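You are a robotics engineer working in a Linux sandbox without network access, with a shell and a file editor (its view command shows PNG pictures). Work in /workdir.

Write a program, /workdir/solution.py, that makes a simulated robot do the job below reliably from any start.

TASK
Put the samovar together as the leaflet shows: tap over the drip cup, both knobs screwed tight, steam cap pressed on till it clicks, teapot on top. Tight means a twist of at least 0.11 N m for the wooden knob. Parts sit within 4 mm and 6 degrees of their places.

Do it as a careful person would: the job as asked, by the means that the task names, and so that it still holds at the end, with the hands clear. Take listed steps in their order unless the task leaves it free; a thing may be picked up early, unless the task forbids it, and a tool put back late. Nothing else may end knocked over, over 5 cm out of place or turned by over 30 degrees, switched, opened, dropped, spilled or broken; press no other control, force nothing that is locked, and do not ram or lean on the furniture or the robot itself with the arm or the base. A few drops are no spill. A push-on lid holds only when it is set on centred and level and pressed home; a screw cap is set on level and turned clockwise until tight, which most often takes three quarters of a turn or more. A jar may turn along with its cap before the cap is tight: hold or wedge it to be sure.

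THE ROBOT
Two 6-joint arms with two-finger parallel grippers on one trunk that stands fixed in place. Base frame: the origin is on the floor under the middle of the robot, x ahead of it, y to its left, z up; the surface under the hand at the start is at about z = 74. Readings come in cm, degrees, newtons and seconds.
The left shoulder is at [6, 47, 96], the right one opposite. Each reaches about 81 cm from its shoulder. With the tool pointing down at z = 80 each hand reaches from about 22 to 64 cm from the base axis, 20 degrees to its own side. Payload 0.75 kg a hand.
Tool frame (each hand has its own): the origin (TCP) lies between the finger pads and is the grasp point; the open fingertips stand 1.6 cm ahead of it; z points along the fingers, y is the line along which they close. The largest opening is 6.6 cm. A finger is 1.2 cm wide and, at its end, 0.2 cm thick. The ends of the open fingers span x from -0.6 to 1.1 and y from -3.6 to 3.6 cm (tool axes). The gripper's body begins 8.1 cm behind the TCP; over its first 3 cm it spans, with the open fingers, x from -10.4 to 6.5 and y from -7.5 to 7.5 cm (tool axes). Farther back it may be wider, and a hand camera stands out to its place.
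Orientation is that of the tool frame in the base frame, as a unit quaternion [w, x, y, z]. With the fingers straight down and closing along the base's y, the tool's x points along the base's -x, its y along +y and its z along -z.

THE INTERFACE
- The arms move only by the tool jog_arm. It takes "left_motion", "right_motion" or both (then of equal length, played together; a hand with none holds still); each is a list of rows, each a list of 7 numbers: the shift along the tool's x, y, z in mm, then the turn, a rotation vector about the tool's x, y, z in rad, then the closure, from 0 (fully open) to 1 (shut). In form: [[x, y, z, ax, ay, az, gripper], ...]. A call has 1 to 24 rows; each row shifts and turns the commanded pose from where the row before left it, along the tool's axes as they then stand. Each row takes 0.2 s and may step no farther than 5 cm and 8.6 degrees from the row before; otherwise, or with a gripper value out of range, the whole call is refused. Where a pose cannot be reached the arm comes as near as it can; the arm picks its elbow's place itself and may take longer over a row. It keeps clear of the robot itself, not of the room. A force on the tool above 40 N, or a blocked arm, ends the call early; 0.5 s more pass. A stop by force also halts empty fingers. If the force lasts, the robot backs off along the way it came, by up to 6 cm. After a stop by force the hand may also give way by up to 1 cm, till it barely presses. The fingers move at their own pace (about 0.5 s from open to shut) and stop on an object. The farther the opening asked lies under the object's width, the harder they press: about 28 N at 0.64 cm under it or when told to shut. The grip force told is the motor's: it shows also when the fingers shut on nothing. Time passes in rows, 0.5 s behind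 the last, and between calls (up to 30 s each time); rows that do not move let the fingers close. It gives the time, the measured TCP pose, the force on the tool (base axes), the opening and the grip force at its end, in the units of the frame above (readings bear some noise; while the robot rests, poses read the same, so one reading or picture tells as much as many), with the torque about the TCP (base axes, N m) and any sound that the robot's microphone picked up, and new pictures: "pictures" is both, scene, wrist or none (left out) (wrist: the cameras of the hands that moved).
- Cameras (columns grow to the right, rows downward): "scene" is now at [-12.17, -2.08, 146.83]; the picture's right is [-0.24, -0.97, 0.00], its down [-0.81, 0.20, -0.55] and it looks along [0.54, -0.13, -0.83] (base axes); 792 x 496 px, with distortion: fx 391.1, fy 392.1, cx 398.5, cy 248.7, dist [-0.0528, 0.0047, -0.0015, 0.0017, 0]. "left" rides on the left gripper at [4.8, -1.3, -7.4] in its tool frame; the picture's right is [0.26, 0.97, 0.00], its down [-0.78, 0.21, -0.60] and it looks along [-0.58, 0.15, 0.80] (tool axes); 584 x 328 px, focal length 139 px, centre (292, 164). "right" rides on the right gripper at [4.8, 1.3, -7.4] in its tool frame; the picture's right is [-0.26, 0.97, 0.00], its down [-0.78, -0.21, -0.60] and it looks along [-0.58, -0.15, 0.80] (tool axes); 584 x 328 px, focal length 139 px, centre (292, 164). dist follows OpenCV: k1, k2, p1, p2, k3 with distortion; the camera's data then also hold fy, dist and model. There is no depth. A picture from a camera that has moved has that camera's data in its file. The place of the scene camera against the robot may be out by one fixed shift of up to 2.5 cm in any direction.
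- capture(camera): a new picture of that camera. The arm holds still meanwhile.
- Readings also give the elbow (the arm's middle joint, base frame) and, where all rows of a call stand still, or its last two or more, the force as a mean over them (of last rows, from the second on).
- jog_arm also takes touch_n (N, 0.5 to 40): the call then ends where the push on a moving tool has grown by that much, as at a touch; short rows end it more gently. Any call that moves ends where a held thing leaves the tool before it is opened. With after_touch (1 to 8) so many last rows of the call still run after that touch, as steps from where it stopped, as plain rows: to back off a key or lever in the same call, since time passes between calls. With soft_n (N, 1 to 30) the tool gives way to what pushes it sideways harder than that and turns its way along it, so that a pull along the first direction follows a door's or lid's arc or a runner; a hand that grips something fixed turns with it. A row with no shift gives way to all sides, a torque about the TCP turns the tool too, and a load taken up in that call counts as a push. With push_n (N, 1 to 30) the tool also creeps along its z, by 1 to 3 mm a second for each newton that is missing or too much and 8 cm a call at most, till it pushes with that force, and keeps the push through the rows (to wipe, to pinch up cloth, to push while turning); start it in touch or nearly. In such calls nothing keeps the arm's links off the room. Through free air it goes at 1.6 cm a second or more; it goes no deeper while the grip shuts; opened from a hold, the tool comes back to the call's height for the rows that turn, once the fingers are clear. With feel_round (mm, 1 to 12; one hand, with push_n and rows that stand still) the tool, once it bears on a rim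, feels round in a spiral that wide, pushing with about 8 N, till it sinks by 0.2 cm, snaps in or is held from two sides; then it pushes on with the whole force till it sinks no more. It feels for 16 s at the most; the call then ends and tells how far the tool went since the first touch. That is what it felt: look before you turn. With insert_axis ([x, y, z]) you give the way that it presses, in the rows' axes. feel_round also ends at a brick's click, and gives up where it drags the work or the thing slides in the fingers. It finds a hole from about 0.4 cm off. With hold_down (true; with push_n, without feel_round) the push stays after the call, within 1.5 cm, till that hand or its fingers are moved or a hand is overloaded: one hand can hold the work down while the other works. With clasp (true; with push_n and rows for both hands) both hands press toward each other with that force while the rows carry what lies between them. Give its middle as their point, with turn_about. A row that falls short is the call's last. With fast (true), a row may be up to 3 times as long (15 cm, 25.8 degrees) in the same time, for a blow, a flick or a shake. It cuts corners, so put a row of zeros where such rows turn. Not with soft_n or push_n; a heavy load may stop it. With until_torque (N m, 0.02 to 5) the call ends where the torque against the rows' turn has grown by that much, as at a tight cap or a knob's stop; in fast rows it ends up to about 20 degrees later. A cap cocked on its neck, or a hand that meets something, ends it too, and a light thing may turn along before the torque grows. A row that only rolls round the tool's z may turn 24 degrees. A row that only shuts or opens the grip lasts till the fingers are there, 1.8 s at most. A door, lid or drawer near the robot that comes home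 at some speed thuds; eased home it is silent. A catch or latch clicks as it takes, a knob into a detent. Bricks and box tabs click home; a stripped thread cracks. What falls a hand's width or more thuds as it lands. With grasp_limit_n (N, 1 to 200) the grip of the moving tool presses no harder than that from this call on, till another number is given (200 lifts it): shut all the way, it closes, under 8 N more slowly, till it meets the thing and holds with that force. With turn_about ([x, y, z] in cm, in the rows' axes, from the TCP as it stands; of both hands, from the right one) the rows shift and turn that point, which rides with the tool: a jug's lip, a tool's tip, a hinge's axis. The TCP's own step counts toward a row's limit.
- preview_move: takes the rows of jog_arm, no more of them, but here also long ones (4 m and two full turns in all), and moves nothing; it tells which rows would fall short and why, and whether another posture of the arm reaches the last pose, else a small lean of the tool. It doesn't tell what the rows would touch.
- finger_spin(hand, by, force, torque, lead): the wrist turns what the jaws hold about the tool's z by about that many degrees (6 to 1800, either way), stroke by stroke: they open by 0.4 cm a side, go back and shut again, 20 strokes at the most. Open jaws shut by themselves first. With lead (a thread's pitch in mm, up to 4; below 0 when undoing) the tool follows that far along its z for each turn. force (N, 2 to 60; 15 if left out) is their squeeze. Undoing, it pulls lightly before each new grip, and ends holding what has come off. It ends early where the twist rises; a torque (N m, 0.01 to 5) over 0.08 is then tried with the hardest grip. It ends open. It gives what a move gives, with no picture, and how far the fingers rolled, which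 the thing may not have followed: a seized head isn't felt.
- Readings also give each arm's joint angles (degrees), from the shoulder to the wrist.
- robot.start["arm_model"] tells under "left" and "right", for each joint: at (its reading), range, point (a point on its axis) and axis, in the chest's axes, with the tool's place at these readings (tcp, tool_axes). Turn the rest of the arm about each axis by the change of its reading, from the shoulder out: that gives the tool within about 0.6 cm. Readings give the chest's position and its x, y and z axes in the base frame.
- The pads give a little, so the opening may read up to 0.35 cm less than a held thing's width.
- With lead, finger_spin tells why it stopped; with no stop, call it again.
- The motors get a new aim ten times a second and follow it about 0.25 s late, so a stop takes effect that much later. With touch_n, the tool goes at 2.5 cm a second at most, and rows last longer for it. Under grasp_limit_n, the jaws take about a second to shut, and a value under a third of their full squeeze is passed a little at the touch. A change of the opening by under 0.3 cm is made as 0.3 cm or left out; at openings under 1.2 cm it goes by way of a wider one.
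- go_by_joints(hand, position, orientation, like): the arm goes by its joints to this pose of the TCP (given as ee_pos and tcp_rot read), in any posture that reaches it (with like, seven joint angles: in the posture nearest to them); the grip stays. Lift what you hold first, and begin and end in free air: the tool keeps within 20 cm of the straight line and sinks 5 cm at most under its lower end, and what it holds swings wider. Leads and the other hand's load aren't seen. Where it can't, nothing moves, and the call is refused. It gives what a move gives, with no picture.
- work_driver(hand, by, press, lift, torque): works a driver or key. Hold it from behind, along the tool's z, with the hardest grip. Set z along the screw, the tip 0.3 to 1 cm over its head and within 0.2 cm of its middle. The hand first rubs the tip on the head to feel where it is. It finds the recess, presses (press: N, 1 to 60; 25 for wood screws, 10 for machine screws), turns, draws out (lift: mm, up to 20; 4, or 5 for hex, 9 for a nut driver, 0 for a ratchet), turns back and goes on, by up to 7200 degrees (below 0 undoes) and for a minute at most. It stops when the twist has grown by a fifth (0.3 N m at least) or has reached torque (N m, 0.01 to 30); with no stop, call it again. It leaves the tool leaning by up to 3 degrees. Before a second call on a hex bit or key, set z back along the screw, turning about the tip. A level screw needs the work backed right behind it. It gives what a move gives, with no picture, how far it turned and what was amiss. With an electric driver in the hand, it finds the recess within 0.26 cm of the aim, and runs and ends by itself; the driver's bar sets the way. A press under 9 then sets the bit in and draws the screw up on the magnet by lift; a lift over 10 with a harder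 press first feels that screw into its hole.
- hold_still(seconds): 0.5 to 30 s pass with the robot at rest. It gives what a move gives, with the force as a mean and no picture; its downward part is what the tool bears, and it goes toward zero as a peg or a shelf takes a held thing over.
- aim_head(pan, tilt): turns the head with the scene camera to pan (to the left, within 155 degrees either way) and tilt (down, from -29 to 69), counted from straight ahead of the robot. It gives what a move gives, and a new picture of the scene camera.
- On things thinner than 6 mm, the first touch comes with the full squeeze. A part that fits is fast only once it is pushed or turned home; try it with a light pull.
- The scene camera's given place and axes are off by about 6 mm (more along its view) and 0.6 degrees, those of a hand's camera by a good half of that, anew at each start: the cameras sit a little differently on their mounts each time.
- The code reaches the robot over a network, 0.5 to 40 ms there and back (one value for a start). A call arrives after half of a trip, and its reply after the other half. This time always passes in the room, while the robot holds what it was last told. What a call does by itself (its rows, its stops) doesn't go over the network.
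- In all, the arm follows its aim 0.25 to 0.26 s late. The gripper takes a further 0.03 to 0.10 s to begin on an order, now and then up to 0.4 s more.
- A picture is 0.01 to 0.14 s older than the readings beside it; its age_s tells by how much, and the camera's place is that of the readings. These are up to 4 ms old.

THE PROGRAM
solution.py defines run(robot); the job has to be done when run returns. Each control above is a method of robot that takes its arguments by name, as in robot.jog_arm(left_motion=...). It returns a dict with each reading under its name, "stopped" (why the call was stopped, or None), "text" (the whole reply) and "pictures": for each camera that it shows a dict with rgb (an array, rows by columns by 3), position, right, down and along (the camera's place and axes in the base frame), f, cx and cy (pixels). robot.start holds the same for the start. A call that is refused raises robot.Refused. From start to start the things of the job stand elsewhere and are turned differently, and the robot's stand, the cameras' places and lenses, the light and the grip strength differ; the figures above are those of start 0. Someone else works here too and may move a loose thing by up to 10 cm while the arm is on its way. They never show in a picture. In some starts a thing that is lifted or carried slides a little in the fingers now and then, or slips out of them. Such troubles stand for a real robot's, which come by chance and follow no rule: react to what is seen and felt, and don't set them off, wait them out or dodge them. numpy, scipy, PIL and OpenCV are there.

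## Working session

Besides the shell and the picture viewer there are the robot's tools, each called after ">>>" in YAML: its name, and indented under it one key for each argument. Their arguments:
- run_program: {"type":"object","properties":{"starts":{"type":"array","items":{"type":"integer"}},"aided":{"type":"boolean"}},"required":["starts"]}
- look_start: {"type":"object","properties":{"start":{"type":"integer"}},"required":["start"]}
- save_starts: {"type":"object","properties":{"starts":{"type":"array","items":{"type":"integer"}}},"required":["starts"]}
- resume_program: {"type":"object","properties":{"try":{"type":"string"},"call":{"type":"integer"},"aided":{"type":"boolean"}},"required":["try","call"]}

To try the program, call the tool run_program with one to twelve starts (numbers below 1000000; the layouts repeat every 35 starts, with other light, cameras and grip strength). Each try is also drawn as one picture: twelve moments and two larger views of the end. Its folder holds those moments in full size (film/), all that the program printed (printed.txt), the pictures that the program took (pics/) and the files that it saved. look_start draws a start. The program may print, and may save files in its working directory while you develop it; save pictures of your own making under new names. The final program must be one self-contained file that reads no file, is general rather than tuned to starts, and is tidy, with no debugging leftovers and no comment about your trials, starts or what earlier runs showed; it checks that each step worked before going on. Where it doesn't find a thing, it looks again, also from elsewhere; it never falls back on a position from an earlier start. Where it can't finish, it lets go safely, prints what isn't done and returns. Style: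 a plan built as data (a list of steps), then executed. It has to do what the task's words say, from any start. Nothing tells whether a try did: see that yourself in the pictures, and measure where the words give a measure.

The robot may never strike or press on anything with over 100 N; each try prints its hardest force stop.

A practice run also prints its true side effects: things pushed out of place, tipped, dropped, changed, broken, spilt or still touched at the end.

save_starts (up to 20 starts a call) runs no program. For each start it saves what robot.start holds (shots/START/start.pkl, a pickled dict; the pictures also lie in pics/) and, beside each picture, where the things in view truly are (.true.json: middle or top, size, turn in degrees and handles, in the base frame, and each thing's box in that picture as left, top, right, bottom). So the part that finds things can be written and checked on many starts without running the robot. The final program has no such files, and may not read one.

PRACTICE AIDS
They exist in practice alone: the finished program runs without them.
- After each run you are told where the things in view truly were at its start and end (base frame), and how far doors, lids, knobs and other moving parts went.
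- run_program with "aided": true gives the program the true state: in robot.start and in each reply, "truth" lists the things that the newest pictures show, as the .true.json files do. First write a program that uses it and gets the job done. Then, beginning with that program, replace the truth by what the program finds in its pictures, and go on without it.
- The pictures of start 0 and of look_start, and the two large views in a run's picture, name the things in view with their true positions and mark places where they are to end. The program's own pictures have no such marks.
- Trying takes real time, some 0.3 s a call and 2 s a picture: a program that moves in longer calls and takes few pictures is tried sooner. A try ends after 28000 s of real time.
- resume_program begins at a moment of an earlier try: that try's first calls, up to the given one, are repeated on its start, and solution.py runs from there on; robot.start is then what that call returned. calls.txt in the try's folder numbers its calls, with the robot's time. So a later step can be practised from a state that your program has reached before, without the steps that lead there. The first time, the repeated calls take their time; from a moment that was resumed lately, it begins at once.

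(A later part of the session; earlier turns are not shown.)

```bash
cd /workdir/dev; cat src/75_grips.py src/77_finder.py src/78_plan.py src/82_survey.py
```

```text
# ---------------------------------------------------------------- grips

Grips = namedtuple('Grips', 'tools width opening rise load drawback')
ANY_TURN, ONE_WAY, UPRIGHT = tuple(range(0, 360, 15)), (0,), shift(0, 0, TABLE)
FLATS = ANY_TURN[1::2]  # the round parts have twelve sides, and keep their turn only in a grip on two of these
NO_LIFTING = 99.  # the load of a grip that serves only to slide or turn a part
# turns: those that leave the part as it was; rests: the ways in which it may be laid out; falls: those in which it may land
Part = namedtuple('Part', 'shape tone turns grips rests falls', defaults=[[UPRIGHT], []])


def grips(shape, places, width, opening, azimuths=ONE_WAY, tilts=(0, 10, 20, 30, 40, 48, 54), load=0., pad=PAD, drawback=0., headroom=3.5):
    """Tool poses in a part's frame that put the pads on both sides of a place, along its y, and clear the part."""
    tilts = sorted({sign * tilt for tilt in tilts for sign in (1, -1)})
    tools = np.array([turn(Z, azimuth) @ place @ turn(Y, tilt) @ DOWN @ shift(-pad)
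                      for place in places for azimuth in azimuths for tilt in tilts])
    balls = hand_balls(opening)
    tools = tools[clearance(apply(tools, balls[:, :3]), balls[:, 3], [(shape, np.eye(4))], False) > .02]
    return Grips(tools, width, opening, shape.height - places[0][2, 3] + headroom, load, drawback)


def across(shape, z, width, opening, **options):
    return grips(shape, [shift(0, 0, z)], width, opening, **options)


def on_wall(shape, radius, z, width, opening, **options):
    return grips(shape, [shift(0, radius, z), shift(0, -radius, z)], width, opening, **options)


def by_ends(shape, length, opening, **options):
    return grips(shape, shift(0, 0, length / 2) @ turn(X, (90, -90)), length, opening, tilts=(0,), **options)


def lying(height, axis, tilt):
    return shift(0, 0, TABLE + height) @ turn(axis, tilt)


def on_belly(height, tilt, rolls):
    return list(lying(height, Y, tilt) @ turn(Z, rolls))


ALL_ROUND = (0, 15, 35, 45, 55, 70, 90, 110, 125, 135, 143)
KNOB_PART = Part(KNOB, 'brown', ANY_TURN, [
    across(KNOB, 2.3, 2.5, 4.4, tilts=ALL_ROUND, pad=PAD * Z), by_ends(KNOB, 3.6, 5.4, pad=.9 * Z)],
    rests=[UPRIGHT, lying(1.26, Y, 92)])
KEY_BY_FACES = across(KEY, 4.6, .54, 3., tilts=(0, 10, 20, 30, 40, 48, 54, 75))
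KEY_PART = Part(KEY, 'brass', (0, 180), [
    KEY_BY_FACES, across(KEY, 4.5, 3.2, 5., azimuths=(90,), tilts=(48, 54, 100), pad=np.array([.3, 0, 1.25]), drawback=4.)],
    falls=[lying(1.35, X, 99.5), lying(.44, Y, 75)])
CAP_PART = Part(CAP, 'brass', ANY_TURN, [
    across(CAP, 1.2, 1.9, 3.8, tilts=(0, 10, 20, 30, 40, 48, 54, 70, 90, 110)),
    across(CAP, 1., 1.9, 3.8, tilts=(135, 143), pad=np.array([.15, 0, 1.])),
    by_ends(CAP, 2.1, 3.8, pad=np.array([.15, 0, 1.]), drawback=2.)],
    falls=[lying(.94, Y, 89), lying(1.79, Y, 135.5), lying(2.1, Y, 180)])
URN_PART = Part(URN, 'brass', ONE_WAY, [
    across(URN, 15.8, 4.8, WIDEST, azimuths=FLATS, load=6.8),
    across(URN, 17.2, 4.8, WIDEST, azimuths=FLATS, tilts=(0, 15, 30), load=NO_LIFTING)],
    falls=on_belly(2.2, 42.7, (22.5, -22.5, -67.5, -112.5, -157.5, 157.5)))
TEAPOT_SIDES = (54, 90, 126, -126, -90, -54)
TEAPOT_PART = Part(TEAPOT, 'white', ONE_WAY, [
    across(TEAPOT, 7.8, 5.45, WIDEST, azimuths=FLATS, load=1.5),
    across(TEAPOT, 7.7, 5.45, WIDEST, azimuths=TEAPOT_SIDES, tilts=(20, 30, 40, 48), load=1.5, drawback=6., headroom=5.)],
    falls=on_belly(2.7, 67, TEAPOT_SIDES))
PARTS = {
    'leaflet': Part(LEAFLET, 'white', ONE_WAY, []),
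    'urn': URN_PART,
    'foot': Part(FOOT, 'brass', ONE_WAY, [on_wall(FOOT, 3.9, 5.1, .6, 2.6, azimuths=FLATS, load=3.),
                                          on_wall(FOOT, 3.9, 5.8, .6, 2.6, azimuths=FLATS, load=3., drawback=2.),
                                          grips(FOOT, shift(CUP, 2.5) @ turn(Z, FLATS), 5.2, WIDEST, load=1., drawback=5.5)]),
    'ring lid': Part(LID, 'brass', ONE_WAY, [across(LID, 2.25, 5.8, WIDEST, azimuths=FLATS, load=2., headroom=5.)]),
    'teapot': TEAPOT_PART,
    'crown': Part(CROWN, 'brass', ANY_TURN, [on_wall(CROWN, 4.15, 4.3, .25, 2., load=.8)]),
    'key block': Part(BLOCK, 'wood', (0, 180), []),
    'grate': Part(GRATE, 'black', ANY_TURN, [across(GRATE, 1.7, 1.2, 3., load=.8)]),
    'teapot lid': Part(TEAPOT_LID, 'white', ANY_TURN, [across(TEAPOT_LID, 2.5, 1.56, 3.4)]),
    'ash pan': Part(PAN, 'steel', ANY_TURN, [across(PAN, 1.4, 1.1, 2.4, tilts=(0, 8, 16)), across(PAN, 1.3, 5.2, WIDEST)]),
    'tap key': KEY_PART,
    'first knob': KNOB_PART,
    'second knob': KNOB_PART,
    'steam cap': CAP_PART,
}
# ---------------------------------------------------------------- finder

PLAIN = 1.  # likeness and share of marks, added, from which a part counts as found


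def tones(picture):
    """Masks of a picture by material, judged against the green of the table, and the stretch that the table covers."""
    rgb = cv2.GaussianBlur(picture.rgb, (0, 0), .6) + 4
    green = (rgb[..., 1] > 1.17 * rgb[..., 0]) & (rgb[..., 1] > rgb[..., 2]) & (picture.free > 0)
    ratio = np.log(rgb / np.median(rgb[green if green.any() else ~green], 0))
    light = ratio[..., 1]
    red, blue = ratio[..., 0] - light, ratio[..., 2] - light
    grey, black = (red > .14) & (red < .6) & (blue > -.05), (light < -.55) & (blue > -.25) & (red + blue > .1) & (red < .5)
    table = (red < .14) & (abs(blue) < .3) & (light < .4) & ~black & (picture.free > 0)
    _, labels, sizes, _ = cv2.connectedComponentsWithStats(cv2.erode(table.astype(np.uint8), np.ones((3, 3))))
    stretch = np.isin(labels, 1 + np.flatnonzero(sizes[1:, 4] > sizes[1:, 4].max(initial=0) / 6)).astype(np.uint8)
    if stretch.any():
        cv2.fillConvexPoly(stretch, cv2.convexHull(cv2.findNonZero(stretch)), 1)
    return {'table': table, 'stretch': stretch, 'black': black,
            'steel': grey & (abs(light) < .6), 'white': grey & (light > .35),
            'brass': (blue < -.45) & (red > .1) & (red < .8 - .3 * (blue + .45)),
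            'brown': (red > .5) & (light < -.1) & (blue > -1.2), 'wood': (red > .45) & (light > -.3) & (abs(blue + .45) < .35)}


def hide_platform(picture):
    pixels = np.indices(picture.free.shape[::-1]).T
    picture.free[picture.on_level(pixels, PLATFORM_TOP)[:, 0].reshape(picture.free.shape) < PLATFORM_FRONT - .5] = 0


def values_at(image, picture, points):
    """An image's values where points show; 0 where they don't."""
    pixels = picture.project(points)
    shown = picture.sees(pixels)
    column, row = np.moveaxis(np.rint(pixels * shown[..., None]).astype(int), -1, 0)
    return image[row, column] * shown


def hulls(picture, shape, pose, margin=0.):
    """The outlines, in pixels, of a shape's drums that lie ahead of the camera."""
    circle = turn(Z, range(0, 360, 30))[:, :3, 0]
    drums = [apply(pose, np.vstack([circle * (radius + margin) + (x, y, z) for z in (bottom - margin, top + margin)]))
             for x, y, radius, bottom, top, _ in shape.solid]
    drums = [drum[(drum - picture.pose[:3, 3]) @ picture.pose[:3, 2] > 1] for drum in drums]
    return [cv2.convexHull(np.rint(picture.project(drum).clip(-3e3, 3e3)).astype(np.int32)) for drum in drums if len(drum)]


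def covered(picture, things):
    """A copy of the picture without the things (shape, pose) that are accounted for."""
    rest = copy.copy(picture)
    rest.free = picture.free.copy()
    for shape, pose in things:
        for hull in hulls(picture, shape, pose, .3):
            cv2.fillConvexPoly(rest.free, hull, 0)
    return rest


def likeness(picture, masks, part, pose):
    """How well a part's silhouette is filled with its material and surrounded by table; at most 1."""
    layers = np.zeros((3, *picture.free.shape), np.uint8)
    for layer, margin in zip(layers, (-.1, .15, .8 + part.shape.radius / 15)):
        for hull in hulls(picture, part.shape, pose, margin):
            cv2.fillConvexPoly(layer, hull, 1)
    left, top, width, height = cv2.boundingRect(layers[2])
    box = np.s_[top:top + height, left:left + width]
    inside, edge, near, free = (image[box] > 0 for image in (*layers, picture.free))
    own, other = masks[part.tone][box], ~masks['table'][box]
    if (inside & free).sum() < .55 * inside.sum() + 5 or not (near & ~edge & free).any():
        return -1.
    return (.6 * own + .4 * other)[inside & free].mean() - (.6 * own + .6 * other)[near & ~edge & free].mean() - .3 * (~free[inside]).mean()


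def candidates(picture, masks, part, rest, middle, span):
    """Poses on the table within span of middle at which a part would show in its own colour."""
    shape, centre = part.shape, apply(rest, part.shape.height / 2 * Z[None])
    pitch = np.clip(shape.radius / 5, .4, 1)
    places = np.mgrid[-span:span:pitch, -span:span:pitch, :1].reshape(3, -1).T + [*middle, 0]
    places = places[(places[:, 0] > PLATFORM_FRONT - 2) & (places[:, 0] < 85) & (abs(places[:, 1]) < 65)]
    fill = cv2.blur(((.7 * masks[part.tone] + .3 * ~masks['table']) * masks['stretch']).astype(np.float32), (3, 3))
    core = centre * Z + np.vstack([np.eye(3), -np.eye(3)]) * min(shape.radius / 2, 4)
    places = places[values_at(fill, picture, core + places[:, None]).mean(1) > .3]
    period = 360 / len(part.turns) if on_end(rest) else 360
    yaws = np.arange(0, period if period > 15 and shape is not LID else 1, min(80 / shape.radius, 22.5))
    poses = np.concatenate([placed_at(places + yaw * Z, shift(-centre[0, :2], 0) @ rest) for yaw in yaws])
    points = shape_balls(shape)[:, :3]
    merits = values_at(fill, picture, apply(poses, points[::len(points) // 50 + 1])).mean(1)
    middles, chosen = np.tile(places, (len(yaws), 1)), []
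    for _ in range(6):
        if merits.max(initial=0) > .35:
            near = np.flatnonzero(norm(middles - middles[merits.argmax()], axis=1) < shape.radius + 1)
            near = near[np.argsort(-merits[near])]
            best_by_yaw = np.unique(near // len(places), return_index=True)[1]
            chosen += list(poses[np.union1d(near[:30:3], near[best_by_yaw * (not on_end(rest))])])
            merits[near] = 0
    return sorted(chosen, key=lambda pose: -likeness(picture, masks, part, pose))


def swung(shape, pose, yaw):
    """A pose turned about the vertical through the middle of the shape's axis."""
    middle = middle_of(shape, pose)
    return shift(middle) @ turn(Z, yaw) @ shift(-middle) @ pose


def evidence(share, seen):
    """What a fit's marks say for it; those that are missing speak against it."""
    return seen * (share - .4)


def locate(picture, masks, part, rests, middle, span):
    """A part's pose on the table as fitted, and as it rests exactly; None where it doesn't show plainly."""
    def fit(start):
        pose, _, share, seen = refine(picture, part.shape, start, start, spread(1, .1, 1.5, 12))
        return likeness(picture, masks, part, pose), share, seen, pose

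    found = []
    for rest in rests:
        fits = [fit(pose) for pose in candidates(picture, masks, part, rest, middle, span)[:4 if on_end(rest) else 8]]
        alike, share, _, pose = max(fits, key=lambda fit: fit[0] + fit[1], default=(-1, 0, 0, None))
        if alike + share > .5 and (part.turns != ANY_TURN or not on_end(pose)):
            if part.shape is LID:
                fits = [fit(best_turn(picture, lid_pins(), pose, 180)[0])]
            else:
                fits += [fit(swung(part.shape, pose, yaw)) for yaw in np.arange(0, 360, 15 if part.shape.radius > 6 else 30)]
            most = max(fit[2] for fit in fits)
            alike, share, _, pose = max(fits, key=lambda fit: fit[0] + evidence(*fit[1:3]) / most)
        if alike + share > PLAIN:
            found.append((alike + share, pose, placed_at(np.array([[*pose[:2, 3], heading((pose @ inv(rest))[:3, 0])]]), rest)[0]))
        say('    locate', f'{alike:.2f} {share:.2f}', None if pose is None else pose[:3, 3])  #dev
    return max(found, key=lambda fit: fit[0])[1:] if found else None


def vanished(picture, masks, shape, pose):
    """Whether bare table shows where a thing should be."""
    inside = np.zeros_like(picture.free)
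    for hull in hulls(picture, shape, pose, -.1):
        cv2.fillConvexPoly(inside, hull, 1)
    shown = inside & picture.free > 0
    return shown.sum() > .3 * inside.sum() + 10 and masks['table'][shown].mean() > .65


def table_points(picture, masks, reach):
    """Places at which a picture shows the table, up to reach times as far from the camera as that is high."""
    rows, columns = np.nonzero(cv2.erode((masks['table'] & masks['stretch']).astype(np.uint8), np.ones((5, 5)))[::3, ::3])
    points = picture.on_level(np.c_[np.r_[columns, 0], np.r_[rows, 0]] * 3, TABLE)[:-1]
    return points[norm(points - picture.pose[:3, 3], axis=1) < reach * (picture.pose[2, 3] - TABLE), :2]


def locate_leaflet(picture, masks):
    """The leaflet's pose, from the line on which its white face meets the table; None if there is none."""
    poses = placed_at(np.mgrid[55:95., -50:51:2, -135:-44:3].reshape(3, -1).T, shift(0, 0, TABLE))
    along = np.linspace(-20, 20, 14)
    face = apply(poses, np.array([(x, -9.65 + .45 * z, z) for x in along for z in (.5, 3)]))
    front = apply(poses, np.array([(x, -10.6, 0) for x in along] + [(x, -9, 0) for x in (-24, -22.5, 22.5, 24)]))
    merits = values_at(masks['white'], picture, face).mean(1) + values_at(masks['table'], picture, front).mean(1)
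    return poses[merits.argmax()] if merits.max() > 1.3 else None
# ---------------------------------------------------------------- the plan
# Each step: a part, what it goes onto, its seat there, how deep it sinks from the first touch
# to the seat, how it is left there, and the parts that this may shift, which are checked again afterwards.

Step = namedtuple('Step', 'part onto seat depth finish disturbs', defaults=[()])
BODY = ('urn', 'ring lid')

PLAN = [
    Step('foot', None, (0, 0, 0), 0., 'slide'),
    Step('ash pan', 'foot', (0, 0, 2.2), 4., 'rest'),
    Step('grate', 'foot', (0, 0, 4.4), 1.8, 'rest'),
    Step('urn', 'foot', (0, 0, 5.4), .8, 'rest'),
    Step('tap key', 'urn', (*SOCKET, 4.15), 2.35, 'drop'),
    Step('ring lid', 'urn', (0, 0, 12.4), 5., 'rest', BODY),
    Step('first knob', 'ring lid', (*STUDS[0], 1.), .8, 'screw', BODY),
    Step('second knob', 'ring lid', (*STUDS[1], 1.), .8, 'screw', BODY),
    Step('steam cap', 'ring lid', (*NIPPLE, 1.), .85, 'press', (*BODY, 'tap key')),
    Step('crown', 'ring lid', (0, 0, 3.4), 2., 'rest'),
    Step('teapot', 'crown', (0, 0, 3.19), 1.3, 'centre'),
    Step('teapot lid', 'teapot', (0, 0, 7.3), .6, 'rest', ('teapot',)),
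]
STEPS = {step.part: step for step in PLAN}
# ---------------------------------------------------------------- survey

# Places of the tool, pointing down, and the headings in which the left hand looks from them; the right one
# takes their mirror images. The second lot serves only while a part is missing.
VANTAGES = [[(31, 22, 100, -90), (40, 32, 101, 0)], [(32, 16, 100, 90), (50, 22, 102, -100), (44, 20, 102, 120), (28, 4, 101, 0)]]
RESTING_ARM = Shape(50, [], [(0, 0, 17, 0, 50)])


class Surveyor(Rig):
    """Moves the arms through free air, and finds the parts and the table's edges."""

    def __init__(self, robot):
        super().__init__(robot)
        self.table = np.zeros((0, 2))

    def missing(self):
        return [name for name in PARTS if name not in self.known and name != 'leaflet']

    def need_all(self):
        """Insist that no part is missing, for the hand might run into it."""
        if self.missing():
            raise Trouble('not in sight: ' + ', '.join(self.missing()))

    def park(self, hand):
        if abs(self.arms[hand].joints - PARKED[hand]).max() > 5:
            self.go_alone(hand, PARKED[hand])

    def overlook(self, name=None):
        """Look with the head, with both arms out of its view."""
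        for hand in HANDS:
            self.park(hand)
        return self.look('scene', name)

    def go(self, hand, joints):
        """Bring an arm to these readings on a clear path, with the other arm parked."""
        other = HANDS[hand == 'left']
        self.park(other)
        self.go_alone(hand, joints, [(RESTING_ARM, shift(20, SHOULDERS[other][1], 100))])

    def go_alone(self, hand, joints, extra=()):
        arm, balls, errors = self.arms[hand], hand_balls(self.reply[hand + '_width']), self.belief.flaws[hand][LASTING]
        held = [name for name in self.belief.riders(hand) if name in self.known]
        for name in held:
            own = shape_balls(PARTS[name].shape)
            balls = np.vstack([balls, np.c_[apply(inv(arm.tool) @ self.belief.pose(name), own[:, :3]), own[:, 3]]])
        route = Route(hand, arm.joints + errors, joints + errors, balls, arm.load, self.things(held) + list(extra))
        way = held and route.safe_way(lambda tools: self.risk(held[0], tools)) or route.short_way()
        if not way:
            raise Trouble(f'no clear path for the {hand} arm')
        arm.travel([stretch - errors for stretch in way])

    def table_margins(self, points):
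        """How far inside the table's edges, and ahead of the platform, each set of points lies."""
        margins = points[..., 0].min(-1) - PLATFORM_FRONT
        for corner, (x, y) in zip(self.table, unit(np.roll(self.table, -1, 0) - self.table)):
            margins = np.minimum(margins, (points @ [-y, x, 0]).min(-1) - corner @ [-y, x])
        return margins

    def risk(self, name, tools):
        """How bad a fall of the held part would be from each tool pose: from high up, near the table's edge, onto something."""
        shape, places = PARTS[name].shape, (tools @ self.belief.offsets[name])[..., None, :3, 3]
        heights = (places[..., 0, 2] - TABLE).clip(0)
        onto_things = clearance(places * [1, 1, 0] + Z * (TABLE + 2), np.array([min(shape.radius, 8)]), self.things([name]), False) < 1
        return 1 + heights / 4 + 8 * np.exp(-self.table_margins(places).clip(-5) / (4 + heights / 3)) + 2 * onto_things

    def wake(self):
        """Bring the arms out of the head's view, and turn it to the table."""
        for hand in HANDS:
            self.calibrate(hand, self.robot.start['pictures'][hand])
            self.arms[hand].jump(PARKED[hand])
        head = Picture(self.call('aim_head', pan=0, tilt=50)['pictures']['scene'])
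        self.belief.enter('scene camera', head.pose, spread(1.3, 1.3, .6, .6))

    def note_leaflet(self, picture):
        picture.pose = self.belief.pose(picture.camera)
        pose = locate_leaflet(picture, tones(picture))
        if pose is not None:
            self.enter('leaflet', pose, spread(1, .1, .1, 2))

    def note_table(self, picture, reach):
        picture.pose = self.belief.pose(picture.camera)
        points = np.vstack([self.table, table_points(picture, tones(picture), reach)])
        self.table = cv2.convexHull(points.astype(np.float32))[:, 0].astype(float)

    def scan(self, picture):
        self.study(picture)
        for name in self.missing():
            self.find(picture, name)

    def survey(self):
        """Look with the head, then with the hands, till every part is found; one that was left on its seat may still be there."""
        first = not len(self.table)
        if first:
            self.wake()
        for hand in HANDS:
            self.park(hand)
        pictures = [self.picture('scene')]
        if first:
            self.note_leaflet(pictures[0])
        self.scan(pictures[0])
        for places, hand in itertools.product(VANTAGES, HANDS):
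            side = np.sign(SHOULDERS[hand][1])
            for x, y, z, yaw in places:
                joints = solve(hand, shift(x, y * side, z) @ turn(Z, yaw * side) @ DOWN)
                wanted = self.missing() or first and places is VANTAGES[0]
                if wanted and clearance(*arm_balls(hand, joints, hand_balls(WIDEST)), self.things()) > 3:
                    self.go(hand, joints)
                    pictures.append(self.picture(hand))
                    self.scan(pictures[-1])
                    self.note_table(pictures[-1], 1.7)
        if first:
            self.note_leaflet(pictures[0])
            self.note_table(pictures[0], 2.1)
        for name in self.missing():
            if name in self.last_seats:
                print(f'The {name} shows nowhere else, so it is taken to be on its seat.')
                self.enter(name, self.last_seats[name], spread(.6, .05, 1, 6), STEPS[name].onto)
        self.need_all()
```

```bash
cd /workdir/dev; cat src/85_planner.py
```

```text
# ---------------------------------------------------------------- planner
# A hold is a hand with one of a part's grips. Costs tell how awkward a hold is; inf where it can't be had.

Leg = namedtuple('Leg', 'cost hand grips grip goal final')
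NO_LEG = Leg(np.inf, *[None] * 5)
RELAY_COST = 4.
RELAY_WEIGHTS = {'urn': 3, 'tap key': 2, 'ring lid': 1.5}
HANDOVER_WEIGHTS = {'urn': 5, 'first knob': .8, 'second knob': .8}
STUD_REACH, EASY_REACH = 54., 61.
MOST_MOVED = 12.  # cm that a missing part may be from where it was last seen
ONE_GO = 70.  # degrees of lean from which a part is always stood up in a single leg
PLACES = np.random.default_rng(0).uniform((22, -56, -180), (60, 56, 180), (1800, 3))


def reach_costs(hand, tools, rise, opening, load):
    """For an arm that comes straight down to each tool pose."""
    balls, tilts = hand_balls(opening), np.degrees(np.arccos(np.clip(-tools[..., 2, 2], -1, 1)))
    handy = (abs(tools[..., 2, 1]) < .14) & (tilts < 60)
    handy[handy] = (tools[handy][:, 2, :3] @ balls[:, :3].T - balls[:, 3]).min(1, initial=0) + tools[handy][:, 2, 3] > TABLE + .05
    joints = solve(hand, np.array([tools[handy], raised(tools[handy], rise)]))
    slack = leeway(joints).min(0)
    costs = np.full(tilts.shape, np.inf)
    costs[handy] = (np.where(slack > 3, 2.5 * np.exp(-slack / 7), np.inf) + .5 * (tilts[handy] / 40) ** 2
                    + .2 * (joints[0, :, 3] / 45) ** 2)
    if load > HEAVY:
        excess = torques(hand, joints[0], load)[:, 1] - MOST_TORQUE
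        costs[handy] += np.where(excess < 0, 3 * np.exp(excess / .4), np.inf)
    return costs


def room_costs(hand, tools, rise, opening, things):
    """For the open hand that comes straight down to each tool pose among things."""
    joints = solve(hand, np.array([raised(tools, height) for height in np.linspace(0, rise, 3)]))
    points, radii = arm_balls(hand, joints, hand_balls(opening))
    gaps = clearance(points, radii, things, False, 2.5).min(0)
    return np.where((gaps > .1) & (clearance(points[0], radii, []) > .05), 3 * np.exp(-gaps / .6), np.inf)


def swing_costs(hand, tools, others):
    """A slanted hand that rolls far between two poses tilts its load on the way, and a heavy one swings in the fingers."""
    roll = solve(hand, tools)[..., 3::2].sum(-1) - solve(hand, others)[..., 3::2].sum(-1)
    tilts = np.degrees(np.arccos(np.clip(-tools[..., 2, 2], -1, 1)))
    return np.where(tilts * (1 - np.cos(np.radians(roll) / 2)) > 13, np.inf, 0)


def heavy(name):
    return PARTS[name].grips[0].load > HEAVY


def carrying_costs(name, poses, other):
    """The costs by pose and hold of carrying a part between each pose and the other one."""
    if not heavy(name):
        return np.zeros((len(poses), 1))
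    return np.hstack([swing_costs(hand, poses[:, None] @ grips.tools, other @ grips.tools)
                      for hand, grips in itertools.product(HANDS, PARTS[name].grips)])


def holds(name):
    return [(hand, grips, tool) for hand in HANDS for grips in PARTS[name].grips for tool in grips.tools]


def holding_costs(name, poses, things=None, rise=0., most_load=np.inf):
    """The costs by the part's pose, its turn and the hold. Without things, only the reach counts."""
    turned, tables = poses[:, None] @ turn(Z, PARTS[name].turns), []
    for hand, grips in itertools.product(HANDS, PARTS[name].grips):
        tools, height = turned[:, :, None] @ grips.tools, max(rise, grips.rise)
        costs = reach_costs(hand, tools, height, grips.opening, min(grips.load, most_load))
        if things is not None and np.isfinite(costs).any():
            costs[np.isfinite(costs)] += room_costs(hand, tools[np.isfinite(costs)], height, grips.opening, things)
        tables.append(costs + grips.drawback)
    return np.concatenate(tables, -1)


def seating_costs(name, seat, things):
    costs = holding_costs(name, seat[None], things, STEPS[name].depth + 2.5)[0]
    if STEPS[name].finish == 'screw':
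        costs[:, [tool[2, 2] > -.999 for _, _, tool in holds(name)]] = np.inf
    return costs


def cheapest_route(stops, ends):
    """The cost, the first hold and the rows of the cheapest way on from row 0.

    For each place, stops holds the costs by hold, and ends the cost of going from there straight to the seat.
    """
    worth = ends
    for _ in range(3):
        arrivals = stops + RELAY_COST + worth[:, None]
        departures = stops + arrivals[1:].min(0)
        worth = np.minimum(ends, departures.min(1))
    rows = [0]
    while worth[rows[-1]] < ends[rows[-1]]:
        rows.append(1 + arrivals[1:, departures[rows[-1]].argmin()].argmin())
    return worth[0], departures[0].argmin(), rows


def make_leg(name, cost, hold, picks, puts, goal, final):
    """The leg with this hold, turned as suits best at its two ends."""
    hand, grips, tool = holds(name)[hold]
    first, last = (PARTS[name].turns[costs[:, hold].argmin()] for costs in (picks, puts))
    return Leg(cost, hand, grips, turn(Z, first) @ tool, goal @ turn(Z, last - first), final)


def slid(start, end, shares):
    step = between(start, end) * [1, 1, 0, 0, 0, 1]
    return np.array([nudge(start, step * share) for share in shares])


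def gaps_to(name, poses, things, enough=4.):
    """How near a part would come to things in each of these poses; below 0 also where it would cover one."""
    balls, middles = shape_balls(PARTS[name].shape), np.reshape([middle_of(*thing) for thing in things], (-1, 3))
    covering = shape_gaps(PARTS[name].shape, apply(inv(poses), middles)).min(-1, initial=enough)
    return np.minimum(covering, clearance(apply(poses, balls[:, :3]), balls[:, 3], things, False, enough))


def stacked(name, site):
    """Where a part ends if the foot stands at site."""
    step = STEPS[name]
    return site if step.onto is None else stacked(step.onto, site) @ shift(step.seat)


class Planner(Surveyor):
    """Chooses where the samovar is built, and how each part gets there."""

    def __init__(self, robot):
        super().__init__(robot)
        self.site, self.done, self.failed = None, [], []

    def loose(self):
        return [name for name in STEPS if name not in self.done]

    def seat(self, name):
        """Where a part is to end, reckoned from what is in place under it."""
        step = STEPS[name]
        if step.onto is None:
            return self.site
        return (self.belief.pose(step.onto) if step.onto in self.done else self.seat(step.onto)) @ shift(step.seat)

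    def foot_astray(self):
        """Whether the foot, set up but not yet under the urn, has left its site."""
        if 'foot' not in self.done or 'urn' in self.belief.riders('foot'):
            return False
        moved = between(self.site, self.belief.pose('foot'))
        return 'foot' not in self.known or norm(moved[:2]) > 2 or abs(moved[5]) > np.radians(10)

    def standing_costs(self, name, poses):
        """A part's base has to be on the table, and the rest of it had better be over it."""
        points = shape_balls(PARTS[name].shape)[:, :3]
        base, whole = (apply(poses, some[cv2.convexHull(np.float32(some[:, :2]), returnPoints=False)[:, 0]])
                       for some in (points[points[:, 1] > -6.5], points))
        firm, ahead = self.table_margins(base) > 1, whole[..., 0].min(-1) - PLATFORM_FRONT
        costs = .4 * np.maximum(-self.table_margins(whole), 0) + np.maximum(2 - ahead, 0)
        return np.where(firm & (ahead > 1), costs, np.inf)

    def sliding_costs(self, name, goals, room):
        """What it takes to slide a part to each goal and to clear so much room round it."""
        paths = np.array([slid(self.belief.pose(name), goal, np.linspace(.1, 1, 8)) for goal in goals])
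        costs = self.standing_costs(name, paths[:, 2:]).max(1)
        costs[norm(goals - self.belief.pose(name), axis=(1, 2)) < .01] = 0
        for other, (shape, pose) in zip(self.known, self.things()):
            if other not in (name, *self.belief.riders(name)):
                swept = gaps_to(name, paths, [(shape, pose)]).min(1) < 1.5
                covered = norm(goals[:, :2, 3] - pose[:2, 3], axis=1) < room + shape.radius
                weight = RELAY_WEIGHTS.get(other, 1) if other in self.loose() else 20
                costs += RELAY_COST * weight * (swept | covered & (other not in ('ash pan', 'grate', 'urn', 'leaflet'))) * (shape is not KNOB)
        return costs

    def building_cost(self, site, picks):
        """What it takes to bring all parts onto a foot at this site."""
        cost, things = 0, self.things(STEPS) + [(FOOT, site)]
        for name in self.loose()[1:]:
            puts = seating_costs(name, stacked(name, site), things).min(0)
            own_side = np.repeat(np.isfinite(picks[name]).reshape(2, -1).any(1), len(puts) // 2)
            relay = RELAY_COST * (RELAY_WEIGHTS.get(name, 1) + ~own_side * HANDOVER_WEIGHTS.get(name, .2)) + min(picks[name].min(), 5)
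            cost += (np.minimum(picks[name], relay) + puts).min()
            things = things + [(PARTS[name].shape, stacked(name, site))]
            if np.isinf(cost):
                break
        return cost

    def pair_knobs(self, site):
        """Give each knob the stud on its side."""
        knobs = [step.part for step in PLAN if step.finish == 'screw' and step.part in self.loose()]
        sides = np.array([(self.belief.pose(name)[1, 3], stacked(name, site)[1, 3]) for name in knobs])
        if len(knobs) == 2 and np.diff(sides, axis=0).prod() < 0:
            self.belief.swap(*knobs)

    def choose_site(self, reluctance):
        """Choose the place for the foot at which all can be done with the least ado. False: it stands there.

        Any slide costs at least reluctance, and a very short one is no choice, since the foot would not follow it.
        """
        start = self.belief.pose('foot')
        grid = np.array(list(itertools.product(np.arange(27, 52.), np.arange(-24, 25., 2), range(-165, 166, 15))))
        sites = np.vstack([start[None], placed_at(grid + [0, 0, heading(start[:3, 0])], UPRIGHT)])
        shoulders = np.array([SHOULDERS[hand][:2] for hand in HANDS])
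        reaches = norm(apply(sites, np.c_[STUDS + [SOCKET], [0] * 3])[..., None, :2] - shoulders, axis=-1).min(-1)
        ways = norm(grid[:, :2] - start[:2, 3], axis=1) + abs(grid[:, 2]) / .9
        effort = np.r_[0, np.where(ways > 1.5, reluctance + ways / 10, np.inf)]
        effort += np.exp((reaches - STUD_REACH - [0, 0, 4]) / .7).sum(1)
        guess = self.standing_costs('foot', sites)
        for name in self.loose()[1:]:
            shoulder = shoulders[norm(shoulders - self.belief.pose(name)[:2, 3], axis=1).argmin()]
            excess = norm(sites[:, :2, 3] - shoulder, axis=1) - EASY_REACH + 4 * (name == 'urn')
            guess += np.clip(excess / 2, 0, RELAY_COST) * RELAY_WEIGHTS.get(name, 1)
        best = np.union1d(np.argsort(effort + guess)[:400], 0)
        guess[best] -= self.standing_costs('foot', sites[best]).clip(0, 99)
        effort[best] += self.sliding_costs('foot', sites[best], 13)
        self.pair_knobs(start)
        picks = {name: holding_costs(name, self.lifting_place(name)[None], self.things(STEPS))[0].min(0) for name in STEPS}
        costs = {}
        for k in [0, *best[np.argsort((effort + guess)[best])][:60]]:
            if len(costs) < 14 or np.isinf(min(costs.values())):
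                costs[k] = effort[k] + self.building_cost(sites[k], picks)
        if np.isinf(min(costs.values())):
            raise Trouble('no place on the table is fit to build on')
        self.site = sites[min(costs, key=costs.get)]
        self.pair_knobs(self.site)
        return min(costs, key=costs.get) > 0

    def lifting_place(self, name):
        """Where a part is best lifted from: where it stands or, for a heavy one that is too far out, a place nearby."""
        start = self.belief.pose(name)
        if not heavy(name):
            return start
        steps = np.array([(0, 0, 0)] + list(itertools.product(range(-12, 1, 2), range(-8, 9, 2), [0])))
        goals = np.array([shift(step) @ start for step in steps])
        costs = holding_costs(name, goals).min((1, 2))
        costs[1:] += 2 + norm(steps[1:], axis=1) / 10 + self.sliding_costs(name, goals[1:], -np.inf)
        return goals[costs.argmin()]

    def spots(self, name):
        """Free places on the table for a part, upright or no farther from that than it is now, and what speaks against each."""
        pose = self.belief.pose(name)
        poses = placed_at(PLACES, UPRIGHT)
        for k, rest in enumerate(rest for rest in PARTS[name].rests + PARTS[name].falls if ONE_GO < lean(rest) < lean(pose) + 10):
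            poses[k::3] = placed_at(PLACES[k::3], rest)
        margins = self.table_margins(apply(poses, shape_balls(PARTS[name].shape)[:, :3]))
        gaps = gaps_to(name, poses, self.things([name]), 8)
        costs = 2 * np.exp(-gaps / 3) + 3 * np.exp(-margins / 7) + norm(poses[:, :3, 3] - pose[:3, 3], axis=1) / 150
        if self.missing():
            costs += MOST_MOVED - gaps_to(name, poses, [(PARTS[lost].shape, self.belief.pose(lost)) for lost in self.missing()], MOST_MOVED)
        free = np.flatnonzero(np.minimum(gaps, margins) > 2)[:400]
        return poses[free], costs[free]

    def retry_costs(self, name):
        """By a part's turn and the hold: what speaks against taking it from about a tool pose that has failed before."""
        tools = self.belief.pose(name) @ turn(Z, PARTS[name].turns)[:, None] @ np.array([tool for _, _, tool in holds(name)])
        return sum(2 * np.exp(-norm((tools - tool) * [1, 1, 1, .3], axis=(-1, -2)) ** 2) for tool in self.failed)

    def next_leg(self, name, without=(), keep_clear=()):
        """The first leg of the cheapest way to a part's seat.

        The last leg is planned for the time when the part's turn comes, and starts outside keep_clear.
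        A toppled part is first stood up on the table.
        """
        earlier = list(itertools.takewhile(lambda other: other != name, self.loose()))
        built = [(PARTS[other].shape, self.seat(other)) for other in earlier]
        now, then = self.things([name, *without]), self.things([name, *without, *earlier]) + built
        puts = seating_costs(name, self.seat(name), self.things(self.loose()) + built if earlier else now)

        def last_legs(poses, costs):
            gaps = gaps_to(name, poses, built + list(keep_clear))[:, None]
            ready = (gaps > 1.2) & ((poses[:, 2, 2:3] > .9) | (not self.toppled[name]))
            crowding = np.where(ready, 3 * np.exp((1.2 - gaps) / .7), np.inf)
            return costs.min(1) + carrying_costs(name, poses, self.seat(name)) + puts.min(0) + crowding

        start = self.belief.pose(name)[None]
        picks = holding_costs(name, start, then) + self.retry_costs(name)
        direct = last_legs(start, picks).min()
        last = make_leg(name, direct, last_legs(start, picks).argmin(), picks[0], puts, self.seat(name), True)
        if direct < RELAY_COST + puts.min() + 2 or np.isinf(puts.min()):
            return last if np.isfinite(direct) else NO_LEG
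        spots, drawbacks = self.spots(name)
        spots, drawbacks = np.vstack([start, spots]), np.r_[0, drawbacks]
        stops = holding_costs(name, spots) + drawbacks[:, None, None] / 2
        ends, unsure, rows = last_legs(spots, stops).min(1), set(range(len(spots))), [0]
        swings = carrying_costs(name, spots, start)
        while unsure & set(rows):
            for row in unsure & set(rows):
                extra = drawbacks[row] / 2 if row else self.retry_costs(name)
                stops[row] = holding_costs(name, spots[row, None], now)[0] + extra
                ends[row] = last_legs(spots[row, None], holding_costs(name, spots[row, None], then) + extra).min()
                unsure.remove(row)
            cost, hold, rows = cheapest_route(stops.min(1) + swings, ends)
        if len(rows) > 1:
            return make_leg(name, cost, hold, stops[0], stops[rows[1]], spots[rows[1]], False)
        return last if np.isfinite(direct) else NO_LEG

    def slide_leg(self, name, goal, without=()):
        """The leg that slides a part as far toward a goal as one grip allows."""
        start, around = self.belief.pose(name), self.things([name, *without])
        for share in (1, .7, .5, .3, .2):
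            path = slid(start, goal, np.linspace(0, share, 5))
            worst = holding_costs(name, path, around, most_load=HEAVY).max(0) + self.retry_costs(name)
            if worst.min() < 6:
                break
        return make_leg(name, worst.min(), worst.min(0).argmin(), worst, worst, path[-1], share == 1)

    def leg_aside(self, name, leg):
        """The leg to a free place on the table for a part that is in the hand, away from the end of the leg that has failed."""
        spots, costs = self.spots(name)
        tools = spots @ leg.grip
        costs += RELAY_COST * (norm(spots[:, :2, 3] - leg.goal[:2, 3], axis=1) < 8)
        costs += reach_costs(leg.hand, tools, leg.grips.rise, leg.grips.opening, leg.grips.load)
        if heavy(name):
            costs += swing_costs(leg.hand, tools, self.arms[leg.hand].tool)
        near = np.isfinite(costs)
        if near.any():
            costs[near] += room_costs(leg.hand, tools[near], leg.grips.rise, leg.grips.opening, self.things([name]))
        if np.isinf(costs.min(initial=np.inf)):
            raise Trouble(f'no room to put the {name} down')
        return leg._replace(goal=spots[costs.argmin()], final=False)

    def blocker(self, name, plan):
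        """A loose part that has to go before plan(without) finds a leg for this one, if there is any."""
        here = self.belief.pose(name)[:3, 3]
        others = sorted(set(self.loose()) - {name, 'foot'},
                        key=lambda other: norm(self.belief.pose(other)[:3, 3] - here) - PARTS[other].shape.radius)
        for count, other in enumerate(others[:4], 1):
            if np.isfinite(plan(others[:count]).cost):
                return other
        return None
```

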